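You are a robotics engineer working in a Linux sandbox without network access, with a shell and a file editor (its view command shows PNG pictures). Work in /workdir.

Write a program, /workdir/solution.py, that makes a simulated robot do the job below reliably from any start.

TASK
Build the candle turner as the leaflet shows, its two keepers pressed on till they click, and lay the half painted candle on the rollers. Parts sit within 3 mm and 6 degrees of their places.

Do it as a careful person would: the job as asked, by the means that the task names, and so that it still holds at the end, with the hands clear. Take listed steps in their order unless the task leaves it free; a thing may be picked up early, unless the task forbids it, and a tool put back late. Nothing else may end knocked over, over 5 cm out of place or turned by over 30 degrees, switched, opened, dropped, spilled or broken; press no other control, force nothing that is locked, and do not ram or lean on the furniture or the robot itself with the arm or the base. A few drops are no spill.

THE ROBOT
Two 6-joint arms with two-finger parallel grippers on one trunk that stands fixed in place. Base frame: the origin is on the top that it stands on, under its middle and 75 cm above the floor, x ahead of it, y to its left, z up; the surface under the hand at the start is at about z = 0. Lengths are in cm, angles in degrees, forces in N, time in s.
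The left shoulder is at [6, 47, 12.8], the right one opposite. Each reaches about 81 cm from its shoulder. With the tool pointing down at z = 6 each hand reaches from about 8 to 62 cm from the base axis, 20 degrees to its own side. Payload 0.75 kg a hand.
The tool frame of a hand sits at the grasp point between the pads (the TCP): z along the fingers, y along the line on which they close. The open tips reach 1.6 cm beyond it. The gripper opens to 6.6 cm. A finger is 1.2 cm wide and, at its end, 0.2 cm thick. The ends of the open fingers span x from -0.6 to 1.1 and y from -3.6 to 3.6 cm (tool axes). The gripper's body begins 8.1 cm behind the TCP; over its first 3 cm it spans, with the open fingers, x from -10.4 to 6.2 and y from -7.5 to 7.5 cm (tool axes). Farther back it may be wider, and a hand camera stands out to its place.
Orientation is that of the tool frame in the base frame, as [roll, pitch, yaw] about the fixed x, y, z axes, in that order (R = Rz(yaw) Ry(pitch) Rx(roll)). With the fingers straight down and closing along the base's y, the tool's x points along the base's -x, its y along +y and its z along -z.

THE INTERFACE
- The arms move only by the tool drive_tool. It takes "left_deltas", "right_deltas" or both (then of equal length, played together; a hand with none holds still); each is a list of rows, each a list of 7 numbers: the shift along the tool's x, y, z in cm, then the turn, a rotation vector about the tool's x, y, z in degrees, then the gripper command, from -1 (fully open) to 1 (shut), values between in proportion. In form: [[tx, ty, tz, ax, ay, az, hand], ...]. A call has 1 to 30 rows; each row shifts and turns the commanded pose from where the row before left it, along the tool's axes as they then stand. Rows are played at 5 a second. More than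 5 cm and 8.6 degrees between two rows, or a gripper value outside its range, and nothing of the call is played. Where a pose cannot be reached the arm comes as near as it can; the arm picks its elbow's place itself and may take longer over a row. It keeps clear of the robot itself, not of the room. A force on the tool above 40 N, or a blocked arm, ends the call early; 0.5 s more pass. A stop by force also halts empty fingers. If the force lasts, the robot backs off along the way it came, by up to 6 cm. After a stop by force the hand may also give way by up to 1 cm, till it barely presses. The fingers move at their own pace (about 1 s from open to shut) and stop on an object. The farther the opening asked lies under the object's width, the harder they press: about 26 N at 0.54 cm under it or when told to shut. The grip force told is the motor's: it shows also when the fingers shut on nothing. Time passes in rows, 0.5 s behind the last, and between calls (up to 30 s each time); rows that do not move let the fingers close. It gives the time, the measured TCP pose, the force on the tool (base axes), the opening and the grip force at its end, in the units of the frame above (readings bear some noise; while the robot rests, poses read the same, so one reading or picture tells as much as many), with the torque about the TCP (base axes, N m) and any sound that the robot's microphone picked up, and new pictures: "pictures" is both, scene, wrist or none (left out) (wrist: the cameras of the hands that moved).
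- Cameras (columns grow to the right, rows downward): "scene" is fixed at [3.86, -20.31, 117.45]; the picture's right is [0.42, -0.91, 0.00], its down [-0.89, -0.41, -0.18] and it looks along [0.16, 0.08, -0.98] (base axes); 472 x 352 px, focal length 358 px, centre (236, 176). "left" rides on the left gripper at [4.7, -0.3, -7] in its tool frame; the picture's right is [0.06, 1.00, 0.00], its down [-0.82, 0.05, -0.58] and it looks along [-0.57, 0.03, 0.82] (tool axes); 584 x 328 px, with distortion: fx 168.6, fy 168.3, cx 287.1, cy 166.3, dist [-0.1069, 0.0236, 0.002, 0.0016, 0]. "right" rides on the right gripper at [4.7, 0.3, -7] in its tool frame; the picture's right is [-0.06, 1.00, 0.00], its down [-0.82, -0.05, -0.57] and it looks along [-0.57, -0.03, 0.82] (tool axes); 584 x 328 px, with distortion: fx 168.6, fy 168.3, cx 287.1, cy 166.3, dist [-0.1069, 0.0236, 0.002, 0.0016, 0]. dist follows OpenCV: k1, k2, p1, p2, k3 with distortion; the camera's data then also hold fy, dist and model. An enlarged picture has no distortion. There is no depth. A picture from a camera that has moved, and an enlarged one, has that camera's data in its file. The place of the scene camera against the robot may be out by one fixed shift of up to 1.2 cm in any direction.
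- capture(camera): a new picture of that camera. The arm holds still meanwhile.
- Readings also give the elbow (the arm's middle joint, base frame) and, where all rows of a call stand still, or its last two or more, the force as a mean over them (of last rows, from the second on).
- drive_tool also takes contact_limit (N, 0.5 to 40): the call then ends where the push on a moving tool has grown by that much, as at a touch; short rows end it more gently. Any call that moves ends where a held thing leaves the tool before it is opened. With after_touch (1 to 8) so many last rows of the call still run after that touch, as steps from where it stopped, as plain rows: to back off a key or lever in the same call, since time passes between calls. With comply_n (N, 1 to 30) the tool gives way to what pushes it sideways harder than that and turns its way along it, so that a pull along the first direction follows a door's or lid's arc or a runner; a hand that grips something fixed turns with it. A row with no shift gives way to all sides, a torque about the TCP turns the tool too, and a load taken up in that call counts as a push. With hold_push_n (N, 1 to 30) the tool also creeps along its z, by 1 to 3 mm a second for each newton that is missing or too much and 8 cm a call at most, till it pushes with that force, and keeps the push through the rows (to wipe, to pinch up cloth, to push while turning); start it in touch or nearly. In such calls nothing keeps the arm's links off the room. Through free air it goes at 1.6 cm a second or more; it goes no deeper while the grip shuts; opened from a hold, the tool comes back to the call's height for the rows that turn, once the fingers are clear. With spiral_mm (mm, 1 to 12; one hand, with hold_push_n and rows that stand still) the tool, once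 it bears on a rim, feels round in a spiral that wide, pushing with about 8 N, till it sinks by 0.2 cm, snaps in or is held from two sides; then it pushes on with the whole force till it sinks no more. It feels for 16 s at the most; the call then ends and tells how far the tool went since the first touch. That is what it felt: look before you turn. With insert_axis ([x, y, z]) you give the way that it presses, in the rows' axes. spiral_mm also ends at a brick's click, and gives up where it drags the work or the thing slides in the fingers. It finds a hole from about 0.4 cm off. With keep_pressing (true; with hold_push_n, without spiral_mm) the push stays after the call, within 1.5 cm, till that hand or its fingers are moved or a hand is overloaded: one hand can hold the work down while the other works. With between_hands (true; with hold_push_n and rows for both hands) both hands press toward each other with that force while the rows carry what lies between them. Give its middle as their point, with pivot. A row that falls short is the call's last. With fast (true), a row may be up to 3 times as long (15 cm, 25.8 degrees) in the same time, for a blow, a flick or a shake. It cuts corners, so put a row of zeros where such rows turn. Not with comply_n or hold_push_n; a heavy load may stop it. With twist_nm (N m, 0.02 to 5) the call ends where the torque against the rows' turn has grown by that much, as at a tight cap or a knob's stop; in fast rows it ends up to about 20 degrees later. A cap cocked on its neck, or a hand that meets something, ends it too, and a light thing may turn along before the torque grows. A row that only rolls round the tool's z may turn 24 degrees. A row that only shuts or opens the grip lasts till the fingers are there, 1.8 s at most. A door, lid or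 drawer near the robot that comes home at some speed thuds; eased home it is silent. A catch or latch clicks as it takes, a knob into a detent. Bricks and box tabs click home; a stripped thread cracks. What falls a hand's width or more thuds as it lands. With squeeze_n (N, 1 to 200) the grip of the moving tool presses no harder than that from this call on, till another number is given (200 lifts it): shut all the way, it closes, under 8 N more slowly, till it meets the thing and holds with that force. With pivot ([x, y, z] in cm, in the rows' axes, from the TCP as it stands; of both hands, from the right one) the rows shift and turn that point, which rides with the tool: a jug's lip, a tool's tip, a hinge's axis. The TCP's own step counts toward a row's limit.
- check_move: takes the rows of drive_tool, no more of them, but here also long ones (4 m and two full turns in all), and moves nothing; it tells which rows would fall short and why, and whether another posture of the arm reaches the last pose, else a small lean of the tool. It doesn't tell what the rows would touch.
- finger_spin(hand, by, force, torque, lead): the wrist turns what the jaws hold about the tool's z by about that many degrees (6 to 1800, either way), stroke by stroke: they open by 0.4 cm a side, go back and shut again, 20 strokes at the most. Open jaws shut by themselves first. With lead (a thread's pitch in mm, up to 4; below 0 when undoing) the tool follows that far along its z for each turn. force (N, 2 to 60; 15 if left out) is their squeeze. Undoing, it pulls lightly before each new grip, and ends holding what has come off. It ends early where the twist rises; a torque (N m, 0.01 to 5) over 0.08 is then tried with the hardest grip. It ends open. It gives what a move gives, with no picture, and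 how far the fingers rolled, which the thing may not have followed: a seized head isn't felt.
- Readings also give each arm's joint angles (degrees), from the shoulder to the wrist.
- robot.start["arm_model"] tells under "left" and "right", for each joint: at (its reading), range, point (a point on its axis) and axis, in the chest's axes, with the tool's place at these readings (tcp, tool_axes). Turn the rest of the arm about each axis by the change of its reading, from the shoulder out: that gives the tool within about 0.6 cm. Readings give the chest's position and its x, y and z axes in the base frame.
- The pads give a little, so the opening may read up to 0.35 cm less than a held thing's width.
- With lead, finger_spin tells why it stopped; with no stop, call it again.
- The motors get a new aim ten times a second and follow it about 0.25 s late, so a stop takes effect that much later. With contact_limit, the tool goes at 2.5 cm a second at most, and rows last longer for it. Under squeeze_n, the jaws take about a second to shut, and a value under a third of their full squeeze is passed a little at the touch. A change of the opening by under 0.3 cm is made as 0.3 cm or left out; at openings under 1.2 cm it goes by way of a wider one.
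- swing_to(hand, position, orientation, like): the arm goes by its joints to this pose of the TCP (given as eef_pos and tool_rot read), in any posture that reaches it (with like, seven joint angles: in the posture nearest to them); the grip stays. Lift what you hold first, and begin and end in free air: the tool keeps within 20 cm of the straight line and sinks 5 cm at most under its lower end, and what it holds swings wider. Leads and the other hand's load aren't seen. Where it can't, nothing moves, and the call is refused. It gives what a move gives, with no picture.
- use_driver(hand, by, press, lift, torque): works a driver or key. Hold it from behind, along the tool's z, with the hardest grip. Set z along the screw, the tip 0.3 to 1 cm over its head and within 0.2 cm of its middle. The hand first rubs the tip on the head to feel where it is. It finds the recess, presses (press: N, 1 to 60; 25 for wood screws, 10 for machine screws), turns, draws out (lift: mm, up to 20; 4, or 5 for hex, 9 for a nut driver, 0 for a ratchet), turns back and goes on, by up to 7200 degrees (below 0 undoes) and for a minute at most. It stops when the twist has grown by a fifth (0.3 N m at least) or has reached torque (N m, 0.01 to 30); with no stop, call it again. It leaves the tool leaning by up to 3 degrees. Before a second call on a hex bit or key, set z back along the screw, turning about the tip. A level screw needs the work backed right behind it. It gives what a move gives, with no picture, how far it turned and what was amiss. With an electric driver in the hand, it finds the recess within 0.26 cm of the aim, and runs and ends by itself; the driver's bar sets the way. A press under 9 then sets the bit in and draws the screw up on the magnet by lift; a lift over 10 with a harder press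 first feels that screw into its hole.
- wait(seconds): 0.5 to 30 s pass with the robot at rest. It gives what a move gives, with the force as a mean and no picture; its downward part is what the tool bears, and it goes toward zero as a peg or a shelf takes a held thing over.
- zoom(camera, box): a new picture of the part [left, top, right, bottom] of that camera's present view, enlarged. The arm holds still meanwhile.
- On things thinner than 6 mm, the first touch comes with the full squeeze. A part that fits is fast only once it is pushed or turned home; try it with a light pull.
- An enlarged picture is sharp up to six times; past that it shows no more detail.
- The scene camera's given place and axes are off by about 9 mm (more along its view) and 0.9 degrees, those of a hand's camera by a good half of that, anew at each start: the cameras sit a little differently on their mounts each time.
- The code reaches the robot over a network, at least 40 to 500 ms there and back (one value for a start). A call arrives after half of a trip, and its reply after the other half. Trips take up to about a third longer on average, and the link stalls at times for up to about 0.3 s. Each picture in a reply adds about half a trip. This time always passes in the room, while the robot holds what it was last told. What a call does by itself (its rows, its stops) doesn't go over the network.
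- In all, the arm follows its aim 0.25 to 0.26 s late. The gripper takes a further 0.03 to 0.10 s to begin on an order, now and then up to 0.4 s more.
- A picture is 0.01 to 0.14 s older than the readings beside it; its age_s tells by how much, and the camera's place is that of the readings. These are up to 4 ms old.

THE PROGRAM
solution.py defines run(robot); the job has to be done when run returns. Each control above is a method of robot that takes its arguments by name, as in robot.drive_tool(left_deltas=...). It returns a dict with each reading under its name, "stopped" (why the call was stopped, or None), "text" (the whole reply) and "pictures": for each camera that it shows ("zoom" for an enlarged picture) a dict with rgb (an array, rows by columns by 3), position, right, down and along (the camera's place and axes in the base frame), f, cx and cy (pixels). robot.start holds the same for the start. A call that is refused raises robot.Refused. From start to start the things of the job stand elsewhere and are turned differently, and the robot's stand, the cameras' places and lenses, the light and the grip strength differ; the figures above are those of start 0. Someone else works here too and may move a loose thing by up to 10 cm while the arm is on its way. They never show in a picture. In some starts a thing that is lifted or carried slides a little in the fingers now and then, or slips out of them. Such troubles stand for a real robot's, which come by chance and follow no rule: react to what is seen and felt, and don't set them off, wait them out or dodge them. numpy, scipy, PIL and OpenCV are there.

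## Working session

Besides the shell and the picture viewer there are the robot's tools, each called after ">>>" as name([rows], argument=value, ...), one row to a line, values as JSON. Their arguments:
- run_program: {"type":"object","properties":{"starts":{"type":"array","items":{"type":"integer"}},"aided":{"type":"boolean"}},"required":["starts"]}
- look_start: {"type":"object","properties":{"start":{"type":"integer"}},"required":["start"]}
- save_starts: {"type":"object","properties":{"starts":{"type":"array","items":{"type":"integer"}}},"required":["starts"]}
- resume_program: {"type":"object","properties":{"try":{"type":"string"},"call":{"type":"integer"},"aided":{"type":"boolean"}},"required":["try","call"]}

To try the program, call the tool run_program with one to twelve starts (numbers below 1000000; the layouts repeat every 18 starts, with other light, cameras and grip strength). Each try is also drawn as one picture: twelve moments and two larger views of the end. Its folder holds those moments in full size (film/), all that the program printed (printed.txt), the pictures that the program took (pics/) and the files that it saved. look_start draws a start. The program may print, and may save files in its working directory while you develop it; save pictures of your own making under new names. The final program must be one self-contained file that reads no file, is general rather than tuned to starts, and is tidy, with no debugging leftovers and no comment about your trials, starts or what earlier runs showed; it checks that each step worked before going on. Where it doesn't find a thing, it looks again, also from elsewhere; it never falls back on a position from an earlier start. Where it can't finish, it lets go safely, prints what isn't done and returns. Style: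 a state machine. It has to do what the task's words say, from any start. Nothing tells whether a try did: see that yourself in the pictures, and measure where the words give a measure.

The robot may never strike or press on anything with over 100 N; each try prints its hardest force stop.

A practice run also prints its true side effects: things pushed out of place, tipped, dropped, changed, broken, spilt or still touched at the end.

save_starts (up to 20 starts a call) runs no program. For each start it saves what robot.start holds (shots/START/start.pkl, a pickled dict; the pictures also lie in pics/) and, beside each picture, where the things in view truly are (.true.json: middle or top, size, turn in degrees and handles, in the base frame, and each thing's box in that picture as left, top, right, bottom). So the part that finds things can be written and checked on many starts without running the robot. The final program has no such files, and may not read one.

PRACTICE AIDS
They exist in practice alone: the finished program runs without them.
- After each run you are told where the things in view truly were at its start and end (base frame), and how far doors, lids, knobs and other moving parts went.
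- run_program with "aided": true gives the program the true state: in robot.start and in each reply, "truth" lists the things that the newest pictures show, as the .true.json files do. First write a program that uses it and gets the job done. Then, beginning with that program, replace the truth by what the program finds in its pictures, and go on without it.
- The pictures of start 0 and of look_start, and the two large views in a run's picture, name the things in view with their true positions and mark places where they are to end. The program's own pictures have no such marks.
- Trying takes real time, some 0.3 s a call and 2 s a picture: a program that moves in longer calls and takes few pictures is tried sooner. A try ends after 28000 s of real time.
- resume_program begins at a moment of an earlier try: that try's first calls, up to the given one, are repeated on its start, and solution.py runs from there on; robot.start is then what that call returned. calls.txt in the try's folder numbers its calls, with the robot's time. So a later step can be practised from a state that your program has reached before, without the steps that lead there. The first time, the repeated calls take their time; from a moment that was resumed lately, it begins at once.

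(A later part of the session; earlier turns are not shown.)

```bash
cd /workdir && cat src/a_head.py src/b_solids.py src/c_models.py
```

```text
"""Builds the candle turner: posts, rollers, keepers, hand rest, lacquer pot, candle.

Every part and the kit board are known as solid models. Pictures are matched to these
models, which tells where the cameras, the fingers and the parts truly are. A state
machine fetches one part after the other, steers it over its seat by sight, presses it
home and checks the result before it goes on. Lengths are in cm, forces in N.
"""
import functools
import itertools

import cv2
import numpy as np
from scipy.optimize import linprog
from scipy.spatial.transform import Rotation

# ----------------------------------------------------------------------------- poses

EX, EY, EZ = np.eye(3)
RAD = np.pi / 180


def unit(v):
    return np.asarray(v, float) / (np.linalg.norm(v) + 1e-12)


def turn(axis, degrees):
    return Rotation.from_rotvec(unit(axis) * degrees * RAD).as_matrix()


def rotvec(R):
    return Rotation.from_matrix(R[:3, :3]).as_rotvec()


def pose(p=(0, 0, 0), R=None):
    T = np.eye(4)
    T[:3, 3] = p
    if R is not None:
        T[:3, :3] = R
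    return T


def inv(T):
    return pose(-T[:3, :3].T @ T[:3, 3], T[:3, :3].T)


def apply(T, points):
    return np.asarray(points, float) @ T[:3, :3].T + T[:3, 3]


def shifted(T, d):
    return pose(T[:3, 3] + d, T[:3, :3])


def nudged(T, step, pivot):
    """T shifted by step[:3] and turned by step[3:] about pivot, both in outer axes."""
    R = Rotation.from_rotvec(step[3:]).as_matrix()
    return pose(R @ (T[:3, 3] - pivot) + pivot + step[:3], R @ T[:3, :3])


def gap(A, B, at=(0, 0, 0)):
    """The shift of the point `at` and the turn that take pose B to pose A."""
    return np.r_[apply(A, at) - apply(B, at), rotvec(A[:3, :3] @ B[:3, :3].T)]


def angle(A, B):
    return np.linalg.norm(rotvec(A[:3, :3] @ B[:3, :3].T)) / RAD


def blend(A, B, t):
    return nudged(A, gap(B, A) * t, A[:3, 3])


# ----------------------------------------------------------------------------- solids

# Materials: their RGB in the shade, in plain light and in glare, and how much their hue varies.
MATERIALS = {
    "unknown": ((0, 0, 0), (128, 128, 128), (255, 255, 255), 1.0),
    "light": ((100, 100, 100), (160, 160, 160), (255, 255, 255), 1.0),
    "mat": ((58, 66, 78), (105, 122, 144), (140, 160, 187), 0.035),
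    "table": ((90, 65, 43), (186, 144, 101), (247, 205, 156), 0.06),
    "wood": ((72, 53, 35), (227, 181, 128), (253, 244, 192), 0.07),
    "walnut": ((42, 27, 18), (119, 83, 61), (163, 121, 97), 0.06),
    "felt": ((66, 68, 55), (134, 144, 125), (190, 198, 179), 0.035),
    "pink": ((85, 35, 47), (222, 93, 125), (253, 175, 205), 0.11),
    "lid": ((150, 138, 127), (235, 232, 227), (255, 255, 255), 0.04),
    "wax": ((135, 128, 128), (228, 221, 220), (255, 255, 255), 0.04),
    "mint": ((112, 148, 141), (188, 237, 229), (238, 255, 255), 0.055),
    "grey": ((52, 52, 53), (160, 160, 162), (200, 201, 203), 0.035),
    "rubber": ((30, 29, 29), (66, 65, 65), (92, 90, 90), 0.04),
    "steel": ((95, 85, 77), (177, 169, 166), (255, 255, 255), 0.09),
    "finger": ((12, 11, 11), (41, 39, 37), (100, 96, 94), 0.06),
}
MATERIAL = {name: i for i, name in enumerate(MATERIALS)}


def tones(rgb):
    """Log brightness and two log colour ratios."""
    v = np.log(np.asarray(rgb, np.float32) + 8)
    return np.stack([v.mean(-1), v[..., 0] - v[..., 1], v[..., 1] - v[..., 2]], -1)


def ramp(shades):
    """For each hundredth of log brightness: how unusual it is for a material, and the hue there."""
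    level, t = np.arange(600) / 100, tones(shades)
    beyond = np.abs(level - np.clip(level, t[0, 0], t[2, 0])) / 0.12
    return np.c_[np.interp(level, t[:, 0], (1.2, 0, 1.0)) + beyond,
                 np.interp(level, t[:, 0], t[:, 1]), np.interp(level, t[:, 0], t[:, 2])]


TONE = tones([m[1] for m in MATERIALS.values()])
RAMP = np.array([ramp(m[:3]) for m in MATERIALS.values()], np.float32)
SPREAD = np.array([m[3] for m in MATERIALS.values()], np.float32)


class Solid:
    """A convex piece along one axis: one outline or two for its ends, or a middle and two radii."""

    def __init__(self, material, axis, ends, outline, radii=None, cut=False, lines=True):
        self.material, self.cut, self.lines = MATERIAL[material], cut, lines
        self.ends, self.radii = ends, radii
        self.frame = np.roll(np.eye(3), -axis - 1, axis=0)
        outline = np.asarray(outline, float)
        if radii is None:
            rings = outline if outline.ndim == 3 else [outline, outline]
        else:
            self.middle = outline
            a = np.arange(20) * np.pi / 10
            rings = [outline + 1.006 * r * np.c_[np.cos(a), np.sin(a)] for r in radii]
        low, high = (np.c_[r, np.full(len(r), e)] @ self.frame for r, e in zip(rings, ends))
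        self.corners = np.r_[low, high]
        self.centre = self.corners.mean(0)
        self.size = np.linalg.norm(self.corners - self.centre, axis=1).max()
        sides = np.cross(np.roll(low, -1, 0) - low, high - low)
        sides /= np.linalg.norm(sides, axis=1)[:, None]
        sides *= np.sign(((low - self.centre) * sides).sum(1))[:, None]
        self.normals = np.r_[sides, [-self.frame[2], self.frame[2]]]
        self.offsets = np.r_[(sides * low).sum(1), -ends[0], ends[1]]
        self.segments = (np.r_[low, high, low], np.r_[np.roll(low, -1, 0), np.roll(high, -1, 0), high])

    def span(self, origin, rays):
        """Where rays enter and leave the piece, and through which faces."""
        slope = rays @ self.normals.T
        slope[np.abs(slope) < 1e-9] = 1e-9
        t = (self.offsets - self.normals @ origin) / slope
        enter, leave = np.where(slope < 0, t, -np.inf), np.where(slope > 0, t, np.inf)
        i, j, k = enter.argmax(1), leave.argmin(1), np.arange(len(rays))
        return enter[k, i], leave[k, j], self.normals[i], self.normals[j]

    def edges(self, eye):
        """The straight stretches (starts, ends) that may show as lines from `eye`."""
        if self.radii is None:
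            return self.segments
        (a0, a1), (r0, r1) = self.ends, self.radii
        e = self.frame @ eye - [*self.middle, 0]
        reach = (r0 + (r1 - r0) * (e[2] - a0) / (a1 - a0)) / (np.hypot(e[0], e[1]) + 1e-9)
        limb = np.arctan2(e[1], e[0]) + np.arccos(np.clip(reach, -1, 1)) * np.array([-1, 1])
        n = 32 if max(r0, r1) > 0.6 else 12
        a, w = np.arange(n) * 2 * np.pi / n, np.pi / n

        def ring(r, at, a):
            return np.c_[self.middle + r * np.c_[np.cos(a), np.sin(a)], np.full(len(a), at)] @ self.frame

        s = 1 + w * w / 3
        return (np.r_[ring(r0, a0, limb), ring(r0 * s, a0, a - w), ring(r1 * s, a1, a - w)],
                np.r_[ring(r1, a1, limb), ring(r0 * s, a0, a + w), ring(r1 * s, a1, a + w)])


def block(material, x, y, z, **options):
    (x0, x1), (y0, y1) = sorted(x), sorted(y)
    return Solid(material, 2, z, [(x0, y0), (x1, y0), (x1, y1), (x0, y1)], **options)


def rod(material, axis, ends, radius, middle=(0, 0), end_radius=None, **options):
    radii = (radius, radius if end_radius is None else end_radius)
    if ends[0] > ends[1]:
        ends, radii = ends[::-1], radii[::-1]
    return Solid(material, axis, ends, middle, radii, **options)


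def both(half, about=0.0):
    return about - half, about + half


class Shape:
    """Solids, of which the first may have others cut out of it."""

    def __init__(self, *solids):
        self.solids = solids
        self.filled = [s for s in solids if not s.cut]
        self.cuts = [s for s in solids if s.cut]
        self.corners = np.concatenate([s.corners for s in self.filled])
        self.low, self.high = self.corners.min(0), self.corners.max(0)
        self.centre = (self.low + self.high) / 2
        self.size = np.linalg.norm(self.corners - self.centre, axis=1).max()

    def trace(self, origin, rays):
        """Depth, material, normal and hollowness of what each unit ray meets first."""
        n = len(rays)
        depth, material = np.full(n, np.inf), np.zeros(n, int)
        normal, hollow = np.zeros((n, 3)), np.zeros(n, bool)
        for s in self.filled:
            k = rays_near(origin, rays, s.centre, s.size)
            if not len(k):
                continue
            t, out, face, _ = s.span(origin, rays[k])
            inside = np.zeros(len(k), bool)
            if s is self.filled[0] and self.cuts:
                spans = [c.span(origin, rays[k]) for c in self.cuts]
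                for t0, t1, _, wall in spans + spans:
                    m = (t0 <= t + 1e-4) & (t < t1)
                    t[m], face[m], inside[m] = t1[m], -wall[m], True
            m = (t < out) & (t > 0) & (t < depth[k])
            k = k[m]
            depth[k], material[k], normal[k], hollow[k] = t[m], s.material, face[m], inside[m]
        return depth, material, normal, hollow

    def distance(self, points):
        """How far points lie outside the shape, at least; negative inside."""
        return np.min([(points @ s.normals.T - s.offsets).max(1) for s in self.filled], axis=0)

    def surface(self, spacing):
        """Points spread over the outside, with their normals and materials."""
        found = []
        for axis, side in itertools.product(range(3), (-1, 1)):
            counts = np.ceil((self.high - self.low) / spacing).astype(int)
            counts[axis] = 1
            ticks = [a + (b - a) * (np.arange(n) + 0.5) / n for a, b, n in zip(self.low, self.high, counts)]
            eye = self.centre + np.eye(3)[axis] * side * 1000
            rays = np.stack(np.meshgrid(*ticks), -1).reshape(-1, 3) - eye
            rays /= np.linalg.norm(rays, axis=1)[:, None]
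            depth, material, normal, hollow = self.trace(eye, rays)
            k = (np.abs(normal[:, axis]) > 0.69) & ~hollow
            found.append((eye + rays[k] * depth[k, None], normal[k], material[k]))
        return [np.concatenate(v) for v in zip(*found)]


def rays_near(origin, rays, centre, size):
    d = centre - origin
    along = rays @ d
    return np.flatnonzero((d @ d - along ** 2 < size ** 2) & (along > -size))


class Body:
    """A shape at a pose."""

    def __init__(self, shape, T):
        self.shape, self.T = shape, T

    @property
    def centre(self):
        return apply(self.T, self.shape.centre)


def clearance(points, bodies):
    """How near the points come to any of the bodies."""
    return min(b.shape.distance(apply(inv(b.T), points)).min() for b in bodies)


def trace(bodies, origin, rays):
    """For unit rays: depth, index of the body (-1 for none), material, normal, hollowness."""
    n = len(rays)
    depth, which, material = np.full(n, np.inf), np.full(n, -1), np.zeros(n, int)
    normal, hollow = np.zeros((n, 3)), np.zeros(n, bool)
    for i, b in enumerate(bodies):
        k = rays_near(origin, rays, b.centre, b.shape.size)
        if len(k):
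            R = b.T[:3, :3]
            t, mat, face, inside = b.shape.trace((origin - b.T[:3, 3]) @ R, rays[k] @ R)
            m = t < depth[k]
            k = k[m]
            depth[k], which[k], material[k], normal[k], hollow[k] = t[m], i, mat[m], face[m] @ R.T, inside[m]
    return depth, which, material, normal, hollow


# ----------------------------------------------------------------------------- the kit

# The kit's frame lies on the table under the middle of the turner's base: x away from the
# robot, y to its left. Posts and keepers are long in their x, the other parts in their y.
BOARD_TOP, BASE_TOP, SOCKET_FLOOR = 0.9, 2.7, 1.5
BOARD_X, BOARD_Y = both(17, 0.5), both(38)
SIDES = (-1, 1)


def pin(x, y, foot, top, radius):
    return [rod("steel", 2, (foot, top - radius / 3), radius, (x, y)),
            rod("steel", 2, (top - radius / 3, top), radius, (x, y), radius * 0.68)]


def rack(marks, y, floor, top):
    """A bar whose teeth and notches take turns between the marks."""
    return [block("wood", marks[i:i + 2], both(0.4, y), (BOARD_TOP, floor if i % 2 else top))
            for i in range(len(marks) - 1)]


def base_shape():
    """The turner's base with its well, its slots and its pins."""
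    solids = [block("wood", both(6), both(11.2), (BOARD_TOP, BASE_TOP)),
              rod("wood", 2, (SOCKET_FLOOR, BASE_TOP), 1.55, (-4, -8.8), cut=True)]
    for s in SIDES:
        solids += [block("wood", both(2.83, 1.5), both(0.73, 8.5 * s), (SOCKET_FLOOR, BASE_TOP), cut=True),
                   *pin(-4, 2.5 + 5.5 * s, BASE_TOP, 4.3, 0.4)]
    return Shape(*solids)


def board_shape():
    """The board with its holders, and the table with the leaflet and the towel."""
    solids = [block("mat", both(16.93, 0.5), both(37.93), (BOARD_TOP - 0.01, BOARD_TOP)),
              block("table", BOARD_X, BOARD_Y, (0, BOARD_TOP - 0.01), lines=False),
              block("table", (-45, 38), (-41, 90), (-1, 0), lines=False),
              Solid("unknown", 1, both(21.5), [(0, 19.2), (26.5, 38.4), (26.5, 40), (0, 40)], lines=False),
              block("unknown", (-9, 17), (44, 80), (0, 0.3), lines=False)]
    for s in SIDES:
        solids += [*rack((-11.8, -11, -9, -5, -3, -2.2), 24 + 5 * s, 2.1, 2.9),
                   *rack((-6, -5.15, -2.85, -2), -22.75 + 3.25 * s, 1.65, 2.6)]
        for t in SIDES:
            solids += [block("wood", (4.1 * s, 6.9 * s), (11.3 * t, 12.1 * t), (BOARD_TOP, 1.4)),
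                       block("wood", (6.1 * s, 6.9 * s), (9.3 * t, 11.3 * t), (BOARD_TOP, 1.4)),
                       block("wood", (3, 7), (17.5 * s + 0.8 * t, 17.5 * s + 1.4 * t), (BOARD_TOP, 1.7))]
    return Shape(*solids)


def post_shape():
    solids = [block("wood", both(2.8), both(0.7), (0, 6.1))]
    for s in SIDES:
        notch = [(4.75, -0.15), (4.97, -0.325), (6.1, -0.325), (6.1, 0.325), (4.97, 0.325), (4.75, 0.15)]
        mouth = [(5.85, -0.325), (6.1, -0.46), (6.1, 0.46), (5.85, 0.325)]
        solids += [Solid("wood", 1, both(0.7), np.array(o) + [0, 1.1 * s], cut=True) for o in (notch, mouth)]
        solids += pin(2.2 * s, 0, 6.1, 6.9, 0.25)
    return Shape(*solids)


def roller_shape(material, knob):
    solids = [rod(material, 1, both(7.2), 0.9), rod("steel", 1, both(7.6), 0.42),
              rod("steel", 1, (-9.9 if knob else -9.4, 9.4), 0.27)]
    return Shape(*solids, *[rod("pink", 1, (-11.2, -9.9), 1.4)] * knob)


class Kind:
    """A sort of part.

    grips: where it may be pinched, as (point, closing axis, width, drawback).
    stances: the axes that may point up when it lies about, each with the number of quarter
    turns in the hand that stand it upright. spin: the axis that it is round about.
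    twin: whether a half turn about its upright axis leaves it as it was.
    beds: where the board's holders take it.
    """

    def __init__(self, shape, grips, stances, spin=None, twin=False, beds=()):
        self.shape, self.grips, self.stances, self.spin, self.twin = shape, grips, stances, spin, twin
        self.beds = [pose(p) for p in beds]
        self.points, self.normals, self.materials = shape.surface(0.5)
        k = np.random.default_rng(0).permutation(len(self.points))[:120]
        self.marks = self.points[k], self.normals[k], self.materials[k]
        self.hull = np.r_[self.points[k], shape.corners[::3]]

    def tidy(self, T):
        """Takes out the turn about a round part's axis, which cannot be told."""
        if self.spin is None or abs(T[2, :3] @ self.spin) > 0.9:
            return T
        axis = T[:3, :3] @ self.spin
        x = unit(np.cross(axis, EZ))
        return pose(T[:3, 3], np.c_[x, axis, np.cross(x, axis)] if self.spin[1] else np.c_[x, np.cross(axis, x), axis])

    def turns(self, T):
        """The quarter turns that the part needs when it lies at T."""
        up = T[2, :3]
        return max(self.stances, key=lambda s: np.r_[np.abs(up[:2]), up[2]] @ s[0])[1]

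    def hypotheses(self, tumbled):
        """The upward axes to look for."""
        return [up for up, turns in self.stances if turns == 0 or tumbled or self.spin is EZ and turns == 1]

    def alike(self, T):
        """The poses at which the part fills the same space as at T."""
        angles = range(0, 360, 15) if self.spin is EZ else (0, 180) if self.twin else (0,)
        return [T @ pose(R=turn(EZ, a)) for a in angles]


def round_grips(width, middle):
    return [((0, middle + y, -0.15), EX, width, 0.3 * abs(y)) for y in (0, -1.5, 1.5, -3, 3)]


def flat_grips(width, height):
    return [((x, 0, height), EY, width, 1.5 * abs(x)) for x in (0, -1.8, 1.8)]


BOARD, BASE = board_shape(), base_shape()
POST = Kind(post_shape(), [*flat_grips(1.4, 3.2), ((0, 0, 3.2), EX, 5.6, 3), ((0, 0, 3.05), EZ, 6.1, 5)],
            [(EZ, 0), (EY, 1), (EX, 1)], twin=True, beds=[(5, 17.5 * s, BOARD_TOP) for s in SIDES])
PLAIN_ROLLER = Kind(roller_shape("grey", False), round_grips(1.8, 0), [(EZ, 0)], spin=EY, twin=True,
                    beds=[(-4, 24, 3)])
DRIVE_ROLLER = Kind(roller_shape("rubber", True), round_grips(1.8, -0.5), [(EZ, 0)], spin=EY, beds=[(-10, 24.5, 3)])
KEEPER = Kind(Shape(block("walnut", both(2.885), both(0.785), (0, 1.6))),
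              [*flat_grips(1.6, 0.9), ((0, 0, 0.9), EX, 5.8, 3), ((0, 0, 0.8), EZ, 1.6, 1)],
              [(EZ, 0), (EY, 1), (EX, 1), (-EZ, 2)], twin=True)
# What tells a keeper's faces apart, as (points, normal, step to plain wood): two holes and a seam.
KEEPER_MARKS = [(np.array([(x, 0, 0) for x in both(2.2)]), -EZ, 0.5 * EY),
                *[(np.array([(x, 0.8 * s, 0.95) for x in np.arange(-2, 2.1, 0.2)]), s * EY, 0.22 * EZ) for s in SIDES]]
REST = Kind(Shape(block("walnut", both(1.1), both(7), (0, 1.8)), block("felt", both(1.06), both(7), (1.8, 3))),
            [((0, y, 1.2), EX, 2.2, 0.4 * abs(y)) for y in (0, -2, 2)] + [((0, 0, 1.5), EZ, 3.0, 0)],
            [(EZ, 0), (EY, 1), (EX, 2), (-EZ, 2)], twin=True)
POT = Kind(Shape(rod("pink", 2, (0, 2.7), 1.5), rod("lid", 2, (2.7, 3.6), 1.6)),
           [((0, 0, 2.0), turn(EZ, a) @ EX, 3.0, 0) for a in range(0, 180, 15)] + [((0, 0, 1.8), EZ, 3.6, 1)],
           [(EZ, 0), (EY, 1), (-EZ, 2)], spin=EZ)
CANDLE = Kind(Shape(rod("mint", 1, (1.9, 7.1), 1.1), rod("wax", 1, (-3.5, 1.9), 1.1),
                    rod("wax", 1, (-3.5, -4.7), 1.1, end_radius=0.92),
                    rod("wax", 1, (-4.7, -6.2), 0.92, end_radius=0.16), rod("wax", 1, (-6.2, -7.1), 0.12)),
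              round_grips(2.2, 0.7), [(EZ, 0)], spin=EY, beds=[(-4, -24.6, 2.75)])


class Step:
    """One seat to fill, given in the base's frame.

    The part may first touch `entry` above its seat, and is let go `drop` above it. Before
    that it is looked at `aside` from there, where both it and the seat show well. A part that stays
    behind is pushed with the force `firm`, and from the try `feel` on it may feel round for
    the way in. A part that clicks goes `on` the part of an earlier step.
    """

    def __init__(self, name, kind, seat, entry, aside=(0, 0), drop=0.0, firm=0, feel=np.inf, on=None):
        self.name, self.kind, self.seat, self.entry = name, kind, pose(seat), entry
        self.aside, self.drop, self.firm, self.feel, self.on = np.r_[aside, 0], drop, firm, feel, on
        self.part, self.clicked = None, False
        self.tries = self.presses = self.setbacks = 0


def leaflet():
    """The steps in the leaflet's order; the base is in its place already."""
    posts = [Step(side + " post", POST, (1.5, y, SOCKET_FLOOR), 1.2, (0, 0.65 * y), feel=4)
             for side, y in (("right", -8.5), ("left", 8.5))]
    return [*posts,
            Step("drive roller", DRIVE_ROLLER, (0.4, 0, 6.55), 1.5, drop=0.1),
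            Step("plain roller", PLAIN_ROLLER, (2.6, 0, 6.55), 1.5, drop=0.8),
            Step("right keeper", KEEPER, (1.5, -8.5, 7.6), 0.7, (0, -3), firm=5, feel=2, on=posts[0]),
            Step("left keeper", KEEPER, (1.5, 8.5, 7.6), 0.7, (0, 3), firm=5, feel=2, on=posts[1]),
            Step("hand rest", REST, (-4, 2.5, BASE_TOP), 1.55, firm=6, feel=1),
            Step("lacquer pot", POT, (-4, -8.8, SOCKET_FLOOR), 1.2, feel=1),
            Step("candle", CANDLE, (1.5, -0.25, 8.22), 0.5, drop=0.05)]


# ----------------------------------------------------------------------------- the robot's shape

OPEN = 6.6
PINCH, TIP = np.array([0.37, 0, 1.3]), np.array([0.37, 0, 1.6])
STAND = Shape(rod("unknown", 2, (0, 3), 6, lines=False), rod("unknown", 2, (3, 30), 3, lines=False),
              *[rod("unknown", 2, (0, height), radius, (6, 47 * s), lines=False)
                for height, radius in ((2, 11), (8.5, 7.3), (18, 5.5)) for s in SIDES])
PALM = Shape(block("finger", both(3), both(7.5), (-12, -8.1)), block("finger", both(3.5), both(4), (-22, -12)),
             block("finger", (3, 6.4), both(2), (-10, -6.3)),
             block("finger", (-10.4, -3), both(4.5), (-13, -8.1))).surface(1.6)[0]
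BACKDROP = Shape(block("light", both(200), both(200), (10, 11), lines=False))


def finger_shape(opening):
    """Both fingers in the tool's frame."""
    def ring(s, x0, x1, y0, y1):
        y0, y1 = s * (0.505 * opening + y0), s * (0.505 * opening + y1)
        return [(x0, y0), (x1, y0), (x1, y1), (x0, y1)]

    tips = [Solid("finger", 2, (-2.4, 1.6), [ring(s, -1.66, 1.65, 0.41, 1.86), ring(s, -0.14, 0.89, -0.01, 0.06)])
            for s in SIDES]
    roots = [Solid("finger", 2, (-8.1, -2.4), [ring(s, -3.2, 3.4, 0.6, 3.6), ring(s, -1.8, 2.0, 0.35, 2.3)],
                   lines=False) for s in SIDES]
    return Shape(*tips, *roots)


@functools.lru_cache(maxsize=256)
def finger_points(*openings):
    """Points along the fingers' edges, closest together at the tips."""
    solids = [s for opening in openings for s in finger_shape(opening).solids]
    t = (1 - np.linspace(0, 1, 6) ** 1.7)[:, None, None]
    return np.concatenate([(s.corners[:4] * (1 - t) + s.corners[4:] * t).reshape(-1, 3) for s in solids])
```

```bash
cd /workdir && cat src/d_vision.py src/g_scene.py src/h_search.py
```

```text
# ----------------------------------------------------------------------------- pictures

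SLACK = 2.0  # how much wider a colour may stray next to a line than on a plain face


def camera_pose(picture):
    u, _, vt = np.linalg.svd(np.c_[picture["right"], picture["down"], picture["along"]])
    return pose(picture["position"], u @ vt)


class View:
    """A picture without distortion; T is the camera's pose (x right, y down, z along).

    The robot's limbs and a hand's load may hide things; they are kept in the camera's frame.
    The pose is `sure` once the kit has borne it out, and `astray` if the kit clearly doesn't.
    """

    def __init__(self, picture, T=None):
        rgb = np.asarray(picture["rgb"], np.uint8)
        self.f, self.c = picture["f"], np.array([picture["cx"], picture["cy"]]) - 0.5
        self.T = camera_pose(picture) if T is None else T
        if picture.get("dist") is not None:
            K = np.array([[self.f, 0, self.c[0]], [0, picture.get("fy", self.f), self.c[1]], [0, 0, 1]])
            rgb = cv2.undistort(rgb, K, np.array(picture["dist"], float), None,
                                np.array([[self.f, 0, self.c[0]], [0, self.f, self.c[1]], [0, 0, 1]]))
        self.rgb = rgb
        self.size = np.array(rgb.shape[1::-1])
        self.smooth = cv2.GaussianBlur(rgb.astype(np.float32), (0, 0), 0.8)
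        self.cast, self.limbs, self.load = np.zeros(2), [], []
        self.sure = self.astray = False

    @property
    def eye(self):
        return self.T[:3, 3]

    @property
    def riders(self):
        return [Body(b.shape, self.T @ b.T) for b in self.limbs + self.load]

    def project(self, points):
        p = (np.atleast_2d(points) - self.eye) @ self.T[:3, :3]
        z = np.maximum(p[:, 2], 1e-3)
        return self.c + self.f * p[:, :2] / z[:, None], p[:, 2]

    def rays(self, pixels):
        d = np.c_[(np.atleast_2d(pixels) - self.c) / self.f, np.ones(len(np.atleast_2d(pixels)))]
        return (d / np.linalg.norm(d, axis=1)[:, None]) @ self.T[:3, :3].T

    def on_level(self, pixels, z):
        d = self.rays(pixels)
        return self.eye + d * ((z - self.eye[2]) / np.minimum(d[:, 2], -1e-3))[:, None]

    def shows(self, pixels, margin=0):
        return ((pixels >= margin) & (pixels <= self.size - 1 - margin)).all(-1)

    def colours(self, pixels):
        flat = pixels.reshape(-1, 2).astype(np.float32)
        pad = -len(flat) % 512
        grid = np.r_[flat, np.zeros((pad, 2), np.float32)].reshape(-1, 512, 2)
        out = cv2.remap(self.smooth, grid, None, cv2.INTER_LINEAR, borderMode=cv2.BORDER_REPLICATE)
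        return out.reshape(-1, 3)[:len(flat)].reshape(*pixels.shape[:-1], 3)

    def likeness(self, tone, material, slack=1.0):
        """From 0 to 1: how well tones suit materials."""
        usual = RAMP[material, (tone[..., 0] * 100).astype(int)]
        hue = ((tone[..., 1:] - self.cast - usual[..., 1:]) ** 2).sum(-1) / SPREAD[material] ** 2
        return (1 + (hue + usual[..., 0] ** 2) / (6 * slack ** 2)) ** -3.0


class Outline:
    """Points on the lines that some bodies should show in a view, and what lies on both sides."""

    def __init__(self, view, targets, others=(), spacing=5.0, limit=900):
        self.view = view
        bodies = list(targets) + [b for b in others if not any(b is t for t in targets)] + view.riders
        a, b, owner = [], [], []
        for i, body in enumerate(targets):
            eye = apply(inv(body.T), view.eye)
            for s in body.shape.solids:
                if s.lines:
                    start, end = s.edges(eye)
                    a.append(apply(body.T, start))
                    b.append(apply(body.T, end))
                    owner.append(np.tile([i, s.radii is not None], (len(start), 1)))
        a, b, owner = np.concatenate(a), np.concatenate(b), np.concatenate(owner)
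        length = np.linalg.norm(b - a, axis=1)
        way = (b - a) / (length[:, None] + 1e-9)
        nearest = a + way * np.clip(((view.eye - a) * way).sum(1), 0, length)[:, None]
        pixels = length * view.f / np.maximum(np.linalg.norm(nearest - view.eye, axis=1), 3)
        count = np.floor(np.minimum(pixels / spacing, 150) + np.arange(len(a)) * 0.618 % 1).astype(int)
        line = np.repeat(np.arange(len(a)), count)
        part = (np.arange(len(line)) - np.repeat(np.cumsum(count) - count, count) + 0.5) / count[line]
        points = a[line] + (b - a)[line] * part[:, None]
        uv, z = view.project(points)
        along = view.project(points + 0.02 * way[line])[0] - uv
        stretch = np.linalg.norm(along, axis=1)
        k = np.flatnonzero((z > 2) & view.shows(uv, 3) & (stretch > 0.002 * view.f / np.maximum(z, 1)))
        k = k[np.linspace(0, len(k) - 1, min(len(k), 4 * limit)).astype(int)]
        points, uv, line = points[k], uv[k], line[k]
        across = along[k][:, ::-1] * [1, -1] / stretch[k, None]
        far = np.linalg.norm(points - view.eye, axis=1)
        n = len(k)
        rays = view.rays(np.r_[uv - 1.6 * across, uv + 1.6 * across])
        rays, depth, which, material, normal, hollow = (
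            v.reshape(2, n, *v.shape[1:]) for v in (rays, *trace(bodies, view.eye, rays)))
        slack = 0.08 + 7 * far / view.f
        step = np.abs(np.minimum(depth[0], 1e3) - np.minimum(depth[1], 1e3)) > 2 * slack
        own, curved = which == owner[line, 0], owner[line, 1] == 1
        slack = slack / np.where(own & curved, np.clip(2 * np.abs((normal * rays).sum(-1)), 0.3, 1), 1)
        mine = own & (np.abs(depth - far) < slack)
        crease = (normal[0] * normal[1]).sum(1) < 0.75
        differ = material[0] != material[1]
        k = np.flatnonzero(mine.any(0) & (depth > far - slack).all(0) & (differ | step | crease))
        k = k[np.linspace(0, len(k) - 1, min(len(k), limit)).astype(int)]
        self.points, self.uv, self.across = points[k], uv[k], across[k]
        self.material, self.line = material[:, k], line[k]
        light = 0.55 * np.maximum(normal[:, k, 2], 0) - 0.45 * hollow[:, k]
        self.shade = light[1] - light[0]
        self.plain = ~differ[k]

    def __len__(self):
        return len(self.points)

    def strength(self, before, after, slope):
        """How well a change from the tones before to those after passes for each point's line."""
        m = self.material.reshape(2, -1, *[1] * (before.ndim - 2))
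        change = after - before
        fit = np.sqrt(self.view.likeness(before, m[0], SLACK) * self.view.likeness(after, m[1], SLACK))
        known = (m[0] > 0) & (m[1] > 0)
        expected = (TONE[m[1]] - TONE[m[0]]) * [0.5, 1, 1]
        expected[..., 0] += 0.5 * self.shade.reshape(m[0].shape)
        change = change * [0.5, 1, 1]
        size = np.linalg.norm(expected, axis=-1)
        agree = (change * expected).sum(-1) / (np.linalg.norm(change, axis=-1) * size + 1e-6)
        sure = known * np.clip(size / 0.2, 0, 1)
        return fit * (1 - sure * 0.85 * np.clip(0.6 - agree, 0, 1)) * slope / (slope + 0.035)

    def candidates(self, reach):
        """Pixels (n, 4, 2) on each point's normal where its line may be, and their weights."""
        t = np.arange(-reach - 3, reach + 4.0)
        line = self.uv[:, None] + t[:, None] * self.across[:, None]
        side = self.across[:, None, ::-1] * [1.5, -1.5]
        rgb = sum(self.view.colours(line + k * side) for k in (-1, 0, 1)) / 3
        tone = tones(rgb)
        level = np.linalg.norm(rgb[:, 2:] - rgb[:, :-2], axis=-1)[:, 1:-1]
        slope = np.linalg.norm((tone[:, 4:-2] - tone[:, 2:-4]) * [0.7, 1, 1], axis=-1) / 2
        left, middle, right = level[:, :-2], level[:, 1:-1], level[:, 2:]
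        peak = (middle >= left) & (middle > right) & self.view.shows(line[:, 3:-3], 2)
        weight = self.strength(tone[:, :-6] * 0.5 + tone[:, 1:-5] * 0.5,
                               tone[:, 6:] * 0.5 + tone[:, 5:-1] * 0.5, slope) * peak
        at = t[3:-3] + np.clip(0.5 * (left - right) / np.minimum(left - 2 * middle + right, -1e-6), -0.5, 0.5)
        best = np.argsort(-weight, axis=1)[:, :4]
        at, weight = np.take_along_axis(at, best, 1), np.take_along_axis(weight, best, 1)
        return self.uv[:, None] + at[..., None] * self.across[:, None], weight

    def best_shift(self, reach):
        """The shift in pixels, within reach, that lays the outline best on the picture."""
        step = max(1.0, reach / 14)
        g = np.arange(-reach, reach + step / 2, step)
        shifts = np.stack(np.meshgrid(g, g), -1).reshape(-1, 2)
        at = self.uv[:, None] + shifts
        w = self.across[:, None] * max(2.0, 0.9 * step)
        before, after = tones(self.view.colours(at - w)), tones(self.view.colours(at + w))
        slope = np.linalg.norm((after - before) * [0.7, 1, 1], axis=-1) / 6
        score = (self.strength(before, after, slope) * self.view.shows(at)).mean(0)
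        return shifts[np.argmax(score * (1 - 0.1 * (shifts ** 2).sum(1) / reach ** 2))]


def pixel_grid(view, step):
    u, v = np.meshgrid(np.arange(step / 2, view.size[0], step), np.arange(step / 2, view.size[1], step))
    return np.c_[u.ravel(), v.ravel()], u.shape


def rough_move(view, bodies, doubt):
    """The move about the eye that lays the bodies' blue and wooden faces best on the picture."""
    rays = view.rays(pixel_grid(view, 14)[0])
    depth, _, material, _, _ = trace(bodies, view.eye, rays)
    blue = material == MATERIAL["mat"]
    k = blue | np.isin(material, [MATERIAL["wood"], MATERIAL["table"]])
    points, sign = rays[k] * depth[k, None], 2.0 * blue[k] - 1
    tone = tones(view.smooth)
    vote = view.likeness(tone, MATERIAL["mat"], SLACK) - view.likeness(tone, MATERIAL["wood"], SLACK)
    vote = np.pad(cv2.GaussianBlur(vote, (0, 0), 3), 1)
    dice, mean, spread = np.random.default_rng(0), np.zeros(6), 3 * doubt
    for count in (1500, 500, 400, 400, 400, 400, 400):
        moves = dice.multivariate_normal(mean, spread, count)
        moved = points @ Rotation.from_rotvec(moves[:, 3:]).as_matrix().transpose(0, 2, 1) + moves[:, None, :3]
        pixels = view.project(moved.reshape(-1, 3) + view.eye)[0]
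        u, v = np.clip(pixels + 1.5, 0, view.size + 1).astype(int).T
        votes = vote[v, u].reshape(count, -1)
        score = votes @ sign / (np.abs(votes).sum(1) + 0.05 * len(sign) + 1)
        best = moves[np.argsort(-score + 0.002 * (moves @ np.linalg.inv(doubt) * moves).sum(1))[:40]]
        mean, spread = best.mean(0), 1.3 * np.cov(best.T)
    return mean


class Fit:
    """The outcome of matching: the move, its covariance, and the share of lines found."""

    def __init__(self, move, covariance, found, count):
        self.move, self.covariance, self.found, self.count = move, covariance, found, count
        self.merit = found


def prefer(fits, margin):
    """The best of the fits, where each has to beat those before it by a margin."""
    best = fits[0]
    for fit in fits[1:]:
        if fit.merit > best.merit + margin:
            best = fit
    return best


def match(views, targets, others, doubt, pivot, cameras=False, reach=(14, 7, 4), guess=None):
    """Finds the rigid move about pivot that lays the targets' lines on the pictures.

    doubt is the move's covariance, or its six standard deviations. Nothing is changed:
    with `cameras`, the views are thought to be off, and the inverse of the move corrects them.
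    """
    doubt = np.asarray(doubt, float)
    prior = np.linalg.inv(np.diag(doubt ** 2) if doubt.ndim == 1 else doubt)
    state = np.zeros(6) if guess is None else guess
    for r in reach:
        move = nudged(np.eye(4), state, pivot)
        moved = [Body(b.shape, move @ b.T) for b in targets]
        rest = [Body(b.shape, move @ b.T) if cameras else b for b in others if not any(b is t for t in targets)]
        lines = [o for o in (Outline(v, moved, rest) for v in views) if len(o) > 3]
        if not lines:
            return Fit(move, np.linalg.inv(prior), 0.0, 0)
        if r > 20:
            seen = [(o, o.uv[:, None] + o.best_shift(r), np.full((len(o), 1), 0.3))
                    for o in (Outline(o.view, moved, rest, limit=160) for o in lines)]
        else:
            seen = [(o, *o.candidates(r)) for o in lines]
        start = [apply(inv(move), o.points) for o, _, _ in seen]
        for width in np.geomspace(0.6 * r, max(1.0, 0.2 * r), 6) * (3 if r > 20 else 1):
            move = nudged(np.eye(4), state, pivot)
            H, g, found, total, count = prior.copy(), -prior @ state, 0.0, 0.0, 0.0
            for (o, pixels, weight), points in zip(seen, start):
                view, points = o.view, apply(move, points)
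                uv, z = view.project(points)
                miss = ((pixels - uv[:, None]) * o.across[:, None]).sum(-1)
                weight = weight / (1 + (miss / width) ** 2) ** 2
                k, best = np.arange(len(uv)), weight.argmax(1)
                miss, weight = miss[k, best], weight[k, best]
                pull = np.c_[o.across, -((uv - view.c) * o.across).sum(1) / view.f] * (view.f / z)[:, None]
                pull = pull @ view.T[:3, :3].T
                J = np.c_[pull, np.cross(points - pivot - state[:3], pull)]
                crowd = 1 + np.bincount(o.line)[o.line] / 6
                w = np.minimum(2 * weight, 1) / crowd / (0.5 + (0.02 * view.f / z) ** 2)
                H += J.T @ (J * w[:, None])
                g += J.T @ (w * miss)
                clear = np.where(o.plain, 0.4, 1.0)
                share = clear / crowd ** 0.75
                found += (share * np.minimum(weight / 0.15, 1) * (np.abs(miss) < 1.5 + 0.05 * view.f / z)).sum()
                total, count = total + share.sum(), count + clear.sum()
            state = state + np.linalg.solve(H, g)
    return Fit(nudged(np.eye(4), state, pivot), np.linalg.inv(H), found / total, count)


# ----------------------------------------------------------------------------- the scene camera


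def balance(view, bodies):
    """Sets the view's colour cast from the blue mat, where enough of that shows."""
    pixels, _ = pixel_grid(view, 16)
    on_mat = trace(bodies + view.riders, view.eye, view.rays(pixels))[2] == MATERIAL["mat"]
    tone = tones(view.colours(pixels[on_mat])) - TONE[MATERIAL["mat"]]
    tone = tone[(np.abs(tone) < [0.5, 0.13, 0.11]).all(1)]
    if len(tone) > 30:
        view.cast = 0.8 * np.median(tone[:, 1:], axis=0)
    return view.cast


def find_board(view):
    """The kit's pose in the view's frame, roughly: where a board would cover the most blue."""
    x, y = np.meshgrid(np.arange(-10, 90, 0.5), np.arange(-85, 85, 0.5), indexing="ij")
    pixels = view.project(np.stack([x, y, np.full_like(x, BOARD_TOP)], -1).reshape(-1, 3))[0]
    tone = tones(view.colours(pixels))
    blue = (np.abs(tone - TONE[MATERIAL["mat"]]) < [0.6, 0.13, 0.11]).all(1)
    bare = (tone[:, 1] > 0.12) & (tone[:, 2] > 0.15)
    vote = ((blue - 1.0 * bare) * view.shows(pixels)).reshape(x.shape).astype(np.float32)
    best = (-np.inf, None)
    for yaw in range(-20, 21, 2):
        stamp = np.zeros((171, 171), np.float32)
        cv2.fillConvexPoly(stamp, np.int32(np.round(cv2.boxPoints(((85, 85), (152, 68), -yaw)))), 1.0)
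        score = cv2.filter2D(vote, -1, stamp, borderType=cv2.BORDER_CONSTANT)
        i = np.unravel_index(score.argmax(), score.shape)
        if score[i] > best[0]:
            best = (score[i], pose((x[i], y[i], 0), turn(EZ, yaw)) @ pose((-np.mean(BOARD_X), 0, 0)))
    return best[1]


class SceneCamera:
    """The fixed camera; T is its pose in the kit's frame once that is found."""

    def __init__(self, robot):
        self.robot = robot
        self.frame = View(robot.start["pictures"]["scene"])
        self.given, self.cast = self.frame.T.copy(), np.zeros(2)

    def picture(self, zoom=1.0, at=(0, 0, 0)):
        half = self.frame.size / zoom / 2
        middle = np.clip(self.frame.project(at)[0][0], half, self.frame.size - half)
        box = [int(round(v)) for v in (*(middle - half), *(middle + half))]
        view = View(self.robot.zoom(camera="scene", box=box)["pictures"]["zoom"], self.frame.T)
        view.cast = self.cast
        return view

    def zoom_for(self, width, at):
        """The enlargement at which the picture's height spans `width` round a point."""
        far = np.linalg.norm(self.frame.eye - at)
        return float(np.clip(self.frame.size[1] * far / self.frame.f / width, 1, 6))

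    def find_kit(self, kit):
        """Finds the kit's pose in the robot's frame, or None, and the camera's own in the kit's."""
        view = self.picture()
        self.frame.T = view.T = inv(find_board(view)) @ self.given
        self.cast = balance(view, kit)
        fit = match([view], kit, [], [1.5, 1.5, 0.5, 0.5 * RAD, 0.5 * RAD, 2 * RAD], np.zeros(3), True)
        self.frame.T = inv(fit.move) @ view.T
        views = [self.picture(self.zoom_for(42, p), p) for p in np.array([[0, y, 1] for y in (-22, 0, 22)])]
        fit = match(views, kit, [], [0.5, 0.5, 0.5, 0.5 * RAD, 0.5 * RAD, RAD], np.zeros(3), True, (10, 6, 4))
        self.frame.T = inv(fit.move) @ self.frame.T
        if fit.found < 0.3:
            return None
        T = self.given @ inv(self.frame.T)
        return pose(T[:3, 3] * [1, 1, 0], turn(EZ, rotvec(T)[2] / RAD))


# ----------------------------------------------------------------------------- finding parts


def stance_pose(up, yaw=0.0):
    """A pose in which the part's axis `up` points upward."""
    R = np.eye(3) if up[2] > 0.5 else turn(EX, 180) if up[2] < -0.5 else turn(np.cross(up, EZ), 90)
    return pose(R=turn(EZ, yaw) @ R)


class Ground:
    """The height of whatever a part could lie on."""

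    LOW, HIGH, CELL = np.array([-38.0, -42.0]), np.array([24.0, 52.0]), 0.25

    def __init__(self, bodies, under=None):
        x, y = (np.arange(a, b, self.CELL) + self.CELL / 2 for a, b in zip(self.LOW, self.HIGH))
        eye = np.array([0, 0, 1e4])
        rays = np.stack(np.meshgrid(x, y, 0.0, indexing="ij"), -1).reshape(-1, 3) - eye
        rays /= np.linalg.norm(rays, axis=1)[:, None]
        height = eye[2] + np.minimum(trace(bodies, eye, rays)[0], 2e4) * rays[:, 2]
        self.height = np.maximum(height.reshape(len(x), len(y)), 0 if under is None else under.height)

    def below(self, points):
        k = np.clip(((points[..., :2] - self.LOW) / self.CELL).astype(int), 0, np.array(self.height.shape) - 1)
        return self.height[k[..., 0], k[..., 1]]

    def covers(self, points):
        return ((points[..., :2] > self.LOW) & (points[..., :2] < self.HIGH)).all(-1)

    def settle(self, kind, T):
        """The pose in which a part comes to rest when it is let down from about T."""
        T = kind.tidy(T)
        for bed in kind.beds:
            d = (T[:3, 3] - bed[:3, 3]) * [1, 0 if kind.spin is EY and abs(T[1, 3] - bed[1, 3]) < 3 else 1, 1]
            if np.linalg.norm(d) < 0.7 and min(T[2, 2], abs(T[0, 0])) > 0.98:
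                return pose([*T[:2, 3], bed[2, 3]], turn(EZ, np.arctan2(T[1, 0], T[0, 0]) / RAD))
        points = apply(T, kind.points[kind.normals @ T[2, :3] < -0.65])
        middle = apply(T, kind.points.mean(0))
        d = points - middle
        rise = self.below(points) - points[:, 2]
        tilt = (0, 0) if kind.spin is EZ and abs(T[2, 2]) < 0.5 else (-0.4, 0.4)
        ahead = unit(T[:3, 1] * [1, 1, 0]) if kind.spin is EY else EX
        side = np.cross(EZ, ahead)
        rest = linprog([1, 0, 0], -np.c_[np.ones(len(d)), d @ ahead, d @ side], -rise,
                       bounds=[(None, None), tilt, (0, 0) if kind.spin is EY else tilt])
        lift, a, b = rest.x
        return nudged(T, np.r_[0, 0, lift, b * ahead - a * side], middle)


class Evidence:
    """For each spot of a view: how much likelier each material is than what is expected there."""

    STEP = 3

    def __init__(self, view, bodies):
        self.view = view
        pixels, size = pixel_grid(view, self.STEP)
        self.rays = view.rays(pixels)
        depth, _, material, _, _ = trace(bodies + view.riders, view.eye, self.rays)
        tone = tones(view.colours(pixels))
        like = np.stack([view.likeness(tone, m).reshape(size) for m in range(len(MATERIALS))])
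        material = material.reshape(size)
        near = np.stack([cv2.dilate(np.uint8(material == m), np.ones((3, 3))) for m in range(len(MATERIALS))])
        self.odds = np.log((like + 0.02) / ((like * near).max(0) + 0.02)).astype(np.float32).clip(-2, 2.5)
        self.depth = depth.reshape(size)

    def score(self, kind, R, places):
        """The mean odds over the faces that a part would show at each of the places."""
        points, normals, materials = kind.marks
        d = places[:, None] + points @ R.T - self.view.eye
        far = np.linalg.norm(d, axis=-1)
        facing = np.maximum(-(d * (normals @ R.T)).sum(-1) / far, 0)
        pixels = self.view.project(d.reshape(-1, 3) + self.view.eye)[0].reshape(*far.shape, 2)
        u, v = np.moveaxis(np.clip((pixels / self.STEP).astype(int), 0, np.array(self.depth.shape[::-1]) - 1), -1, 0)
        shown = facing * self.view.shows(pixels) * (far < self.depth[v, u] + 0.6)
        return (self.odds[materials, v, u] * shown).sum(1) / (0.7 * shown.sum(1) + 0.3 * facing.sum(1) + 1e-6)

    def cover(self, body):
        """The odds at all the spots that a body would cover."""
        depth, _, material, _, _ = trace([body], self.view.eye, self.rays)
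        k = np.flatnonzero(depth < self.depth.ravel())
        return self.odds.reshape(len(MATERIALS), -1)[material[k], k]

    def guesses(self, kind, ground, stances):
        """Likely poses of a part, as (score, pose)."""
        odds = self.odds[np.unique(kind.materials)].max(0)
        odds = cv2.blur(odds, (3, 3)).ravel()
        k = np.flatnonzero((odds > 0.35) & np.isfinite(self.depth.ravel()) & (self.rays[:, 2] < -0.2))
        k = k[np.argsort(-odds[k])]
        found = [(self.score(kind, np.eye(3), T[None, :3, 3])[0] + 0.5, T) for T in kind.beds]
        for up in stances:
            half = np.abs(up) @ (kind.shape.high - kind.shape.low) / 2
            seeds = self.view.eye + self.rays[k] * (self.depth.ravel()[k] + half / self.rays[k, 2])[:, None]
            seeds = seeds[ground.covers(seeds)]
            seeds = seeds[np.sort(np.unique(np.round(seeds[:, :2] / 0.5), axis=0, return_index=True)[1])][:700]
            if not len(seeds):
                continue
            even = kind.twin and abs(up[2]) > 0.5
            step = 360 if kind.spin is EZ and up[2] else 7.5 if kind.shape.size > 6 else 15
            for yaw in np.arange(0, 180 if even else 360, step):
                R = stance_pose(up, yaw)[:3, :3]
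                places = seeds - R @ kind.shape.centre
                under = kind.points[kind.normals @ up < -0.85] @ R.T
                places[:, 2] = (ground.below(places[:, None] + under) - under[:, 2]).max(1)
                score = self.score(kind, R, places)
                found += [(score[i] - 0.15 * (up[2] < 0.5), pose(places[i], R)) for i in np.argsort(-score)[:3]]
        return found


def refine(kind, T, views, bodies, ground, spread=0.6):
    """Fits a part that lies near T to the views. Gives its pose and the share of its lines found.

    The part is taken to rest on the ground, unless it fits clearly better otherwise.
    """
    def fit_from(T, sideways, upward, tilt):
        body = Body(kind.shape, T)
        scale = max(v.f / np.linalg.norm(v.eye - body.centre) for v in views)
        reach = [r for r in (28, 14) if r < 3 * sideways * scale] + [7, 4]
        fit = match(views, [body], bodies, [sideways, sideways, upward, tilt * RAD, tilt * RAD, 0.15 * sideways],
                    body.centre, reach=reach)
        fit.T = kind.tidy(fit.move @ T)
        return fit

    rough = fit_from(ground.settle(kind, T), spread, 0.1, 2)
    fits = [fit_from(ground.settle(kind, rough.T), 0.2, 0.02, 0.5)]
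    if fits[0].found < 0.8:
        fits += [fit_from(start, spread, 0.3, 5) for start in (rough.T, T)]
    fit = prefer(fits, 0.08)
    return fit.T, fit.found * min(fit.count / 20, 1)


def true_roll(T, view):
    """A keeper's outline is alike on all four sides: gives the pose at which its marks show best."""
    def showing(S):
        score = 0.07 * S[2, 2]
        for points, normal, step in KEEPER_MARKS:
            facing = unit(view.eye - apply(S, points.mean(0))) @ S[:3, :3] @ normal
            left, middle, right = (tones(view.colours(view.project(apply(S, points + k * step))[0]))[:, 0]
                                   for k in (-1, 0, 1))
            score += (facing > 0.35) * facing * min(abs(np.median(middle - (left + right) / 2)), 0.5)
        return score

    centre = pose(KEEPER.shape.centre)
    return max((T @ centre @ pose(R=turn(EX, a)) @ inv(centre) for a in range(0, 360, 90)), key=showing)


def search(part, views, bodies, ground):
    """The part's pose that fits best of all in the views, or None, and how well it fits.

    Places near two of the earlier misses are left out. A part that has tumbled may lie in
    any way, so many more guesses are followed up.
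    """
    kind, evidence = part.kind, [Evidence(v, bodies) for v in views]
    guesses = [g for e in evidence for g in e.guesses(kind, ground, kind.hypotheses(part.tumbled))]
    tried, best = [], (None, 0.0)
    for score, T in sorted(guesses, key=lambda g: -g[0]):
        if score < 0.25 or len(tried) == (120 if part.tumbled else 5):
            break
        middle = apply(T, kind.shape.centre)
        barred = clearance(middle[None], bodies) < -0.3 or sum(np.linalg.norm(middle - p) < 2 for p in part.misses) > 1
        repeated = any(np.linalg.norm(middle - p) < 2.5 and up @ T[2, :3] > 0.5 for p, up in tried)
        if barred or repeated and not part.tumbled:
            continue
        tried.append((middle, T[2, :3]))
        seen = [e for e in evidence if e.view.shows(e.view.project(middle)[0][0])]
        if seen:
            T, found = refine(kind, T, [e.view for e in seen], bodies, ground)
            score = max(e.score(kind, T[:3, :3], T[None, :3, 3])[0] for e in seen) - 0.15 * (T[2, 2] < 0.5)
            if found > 0.35 and found * score > best[1] and clearance(apply(T, [kind.shape.centre]), bodies) > -0.3:
                best = (part.told_apart(T, seen[0].view), found * score)
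    return best
```

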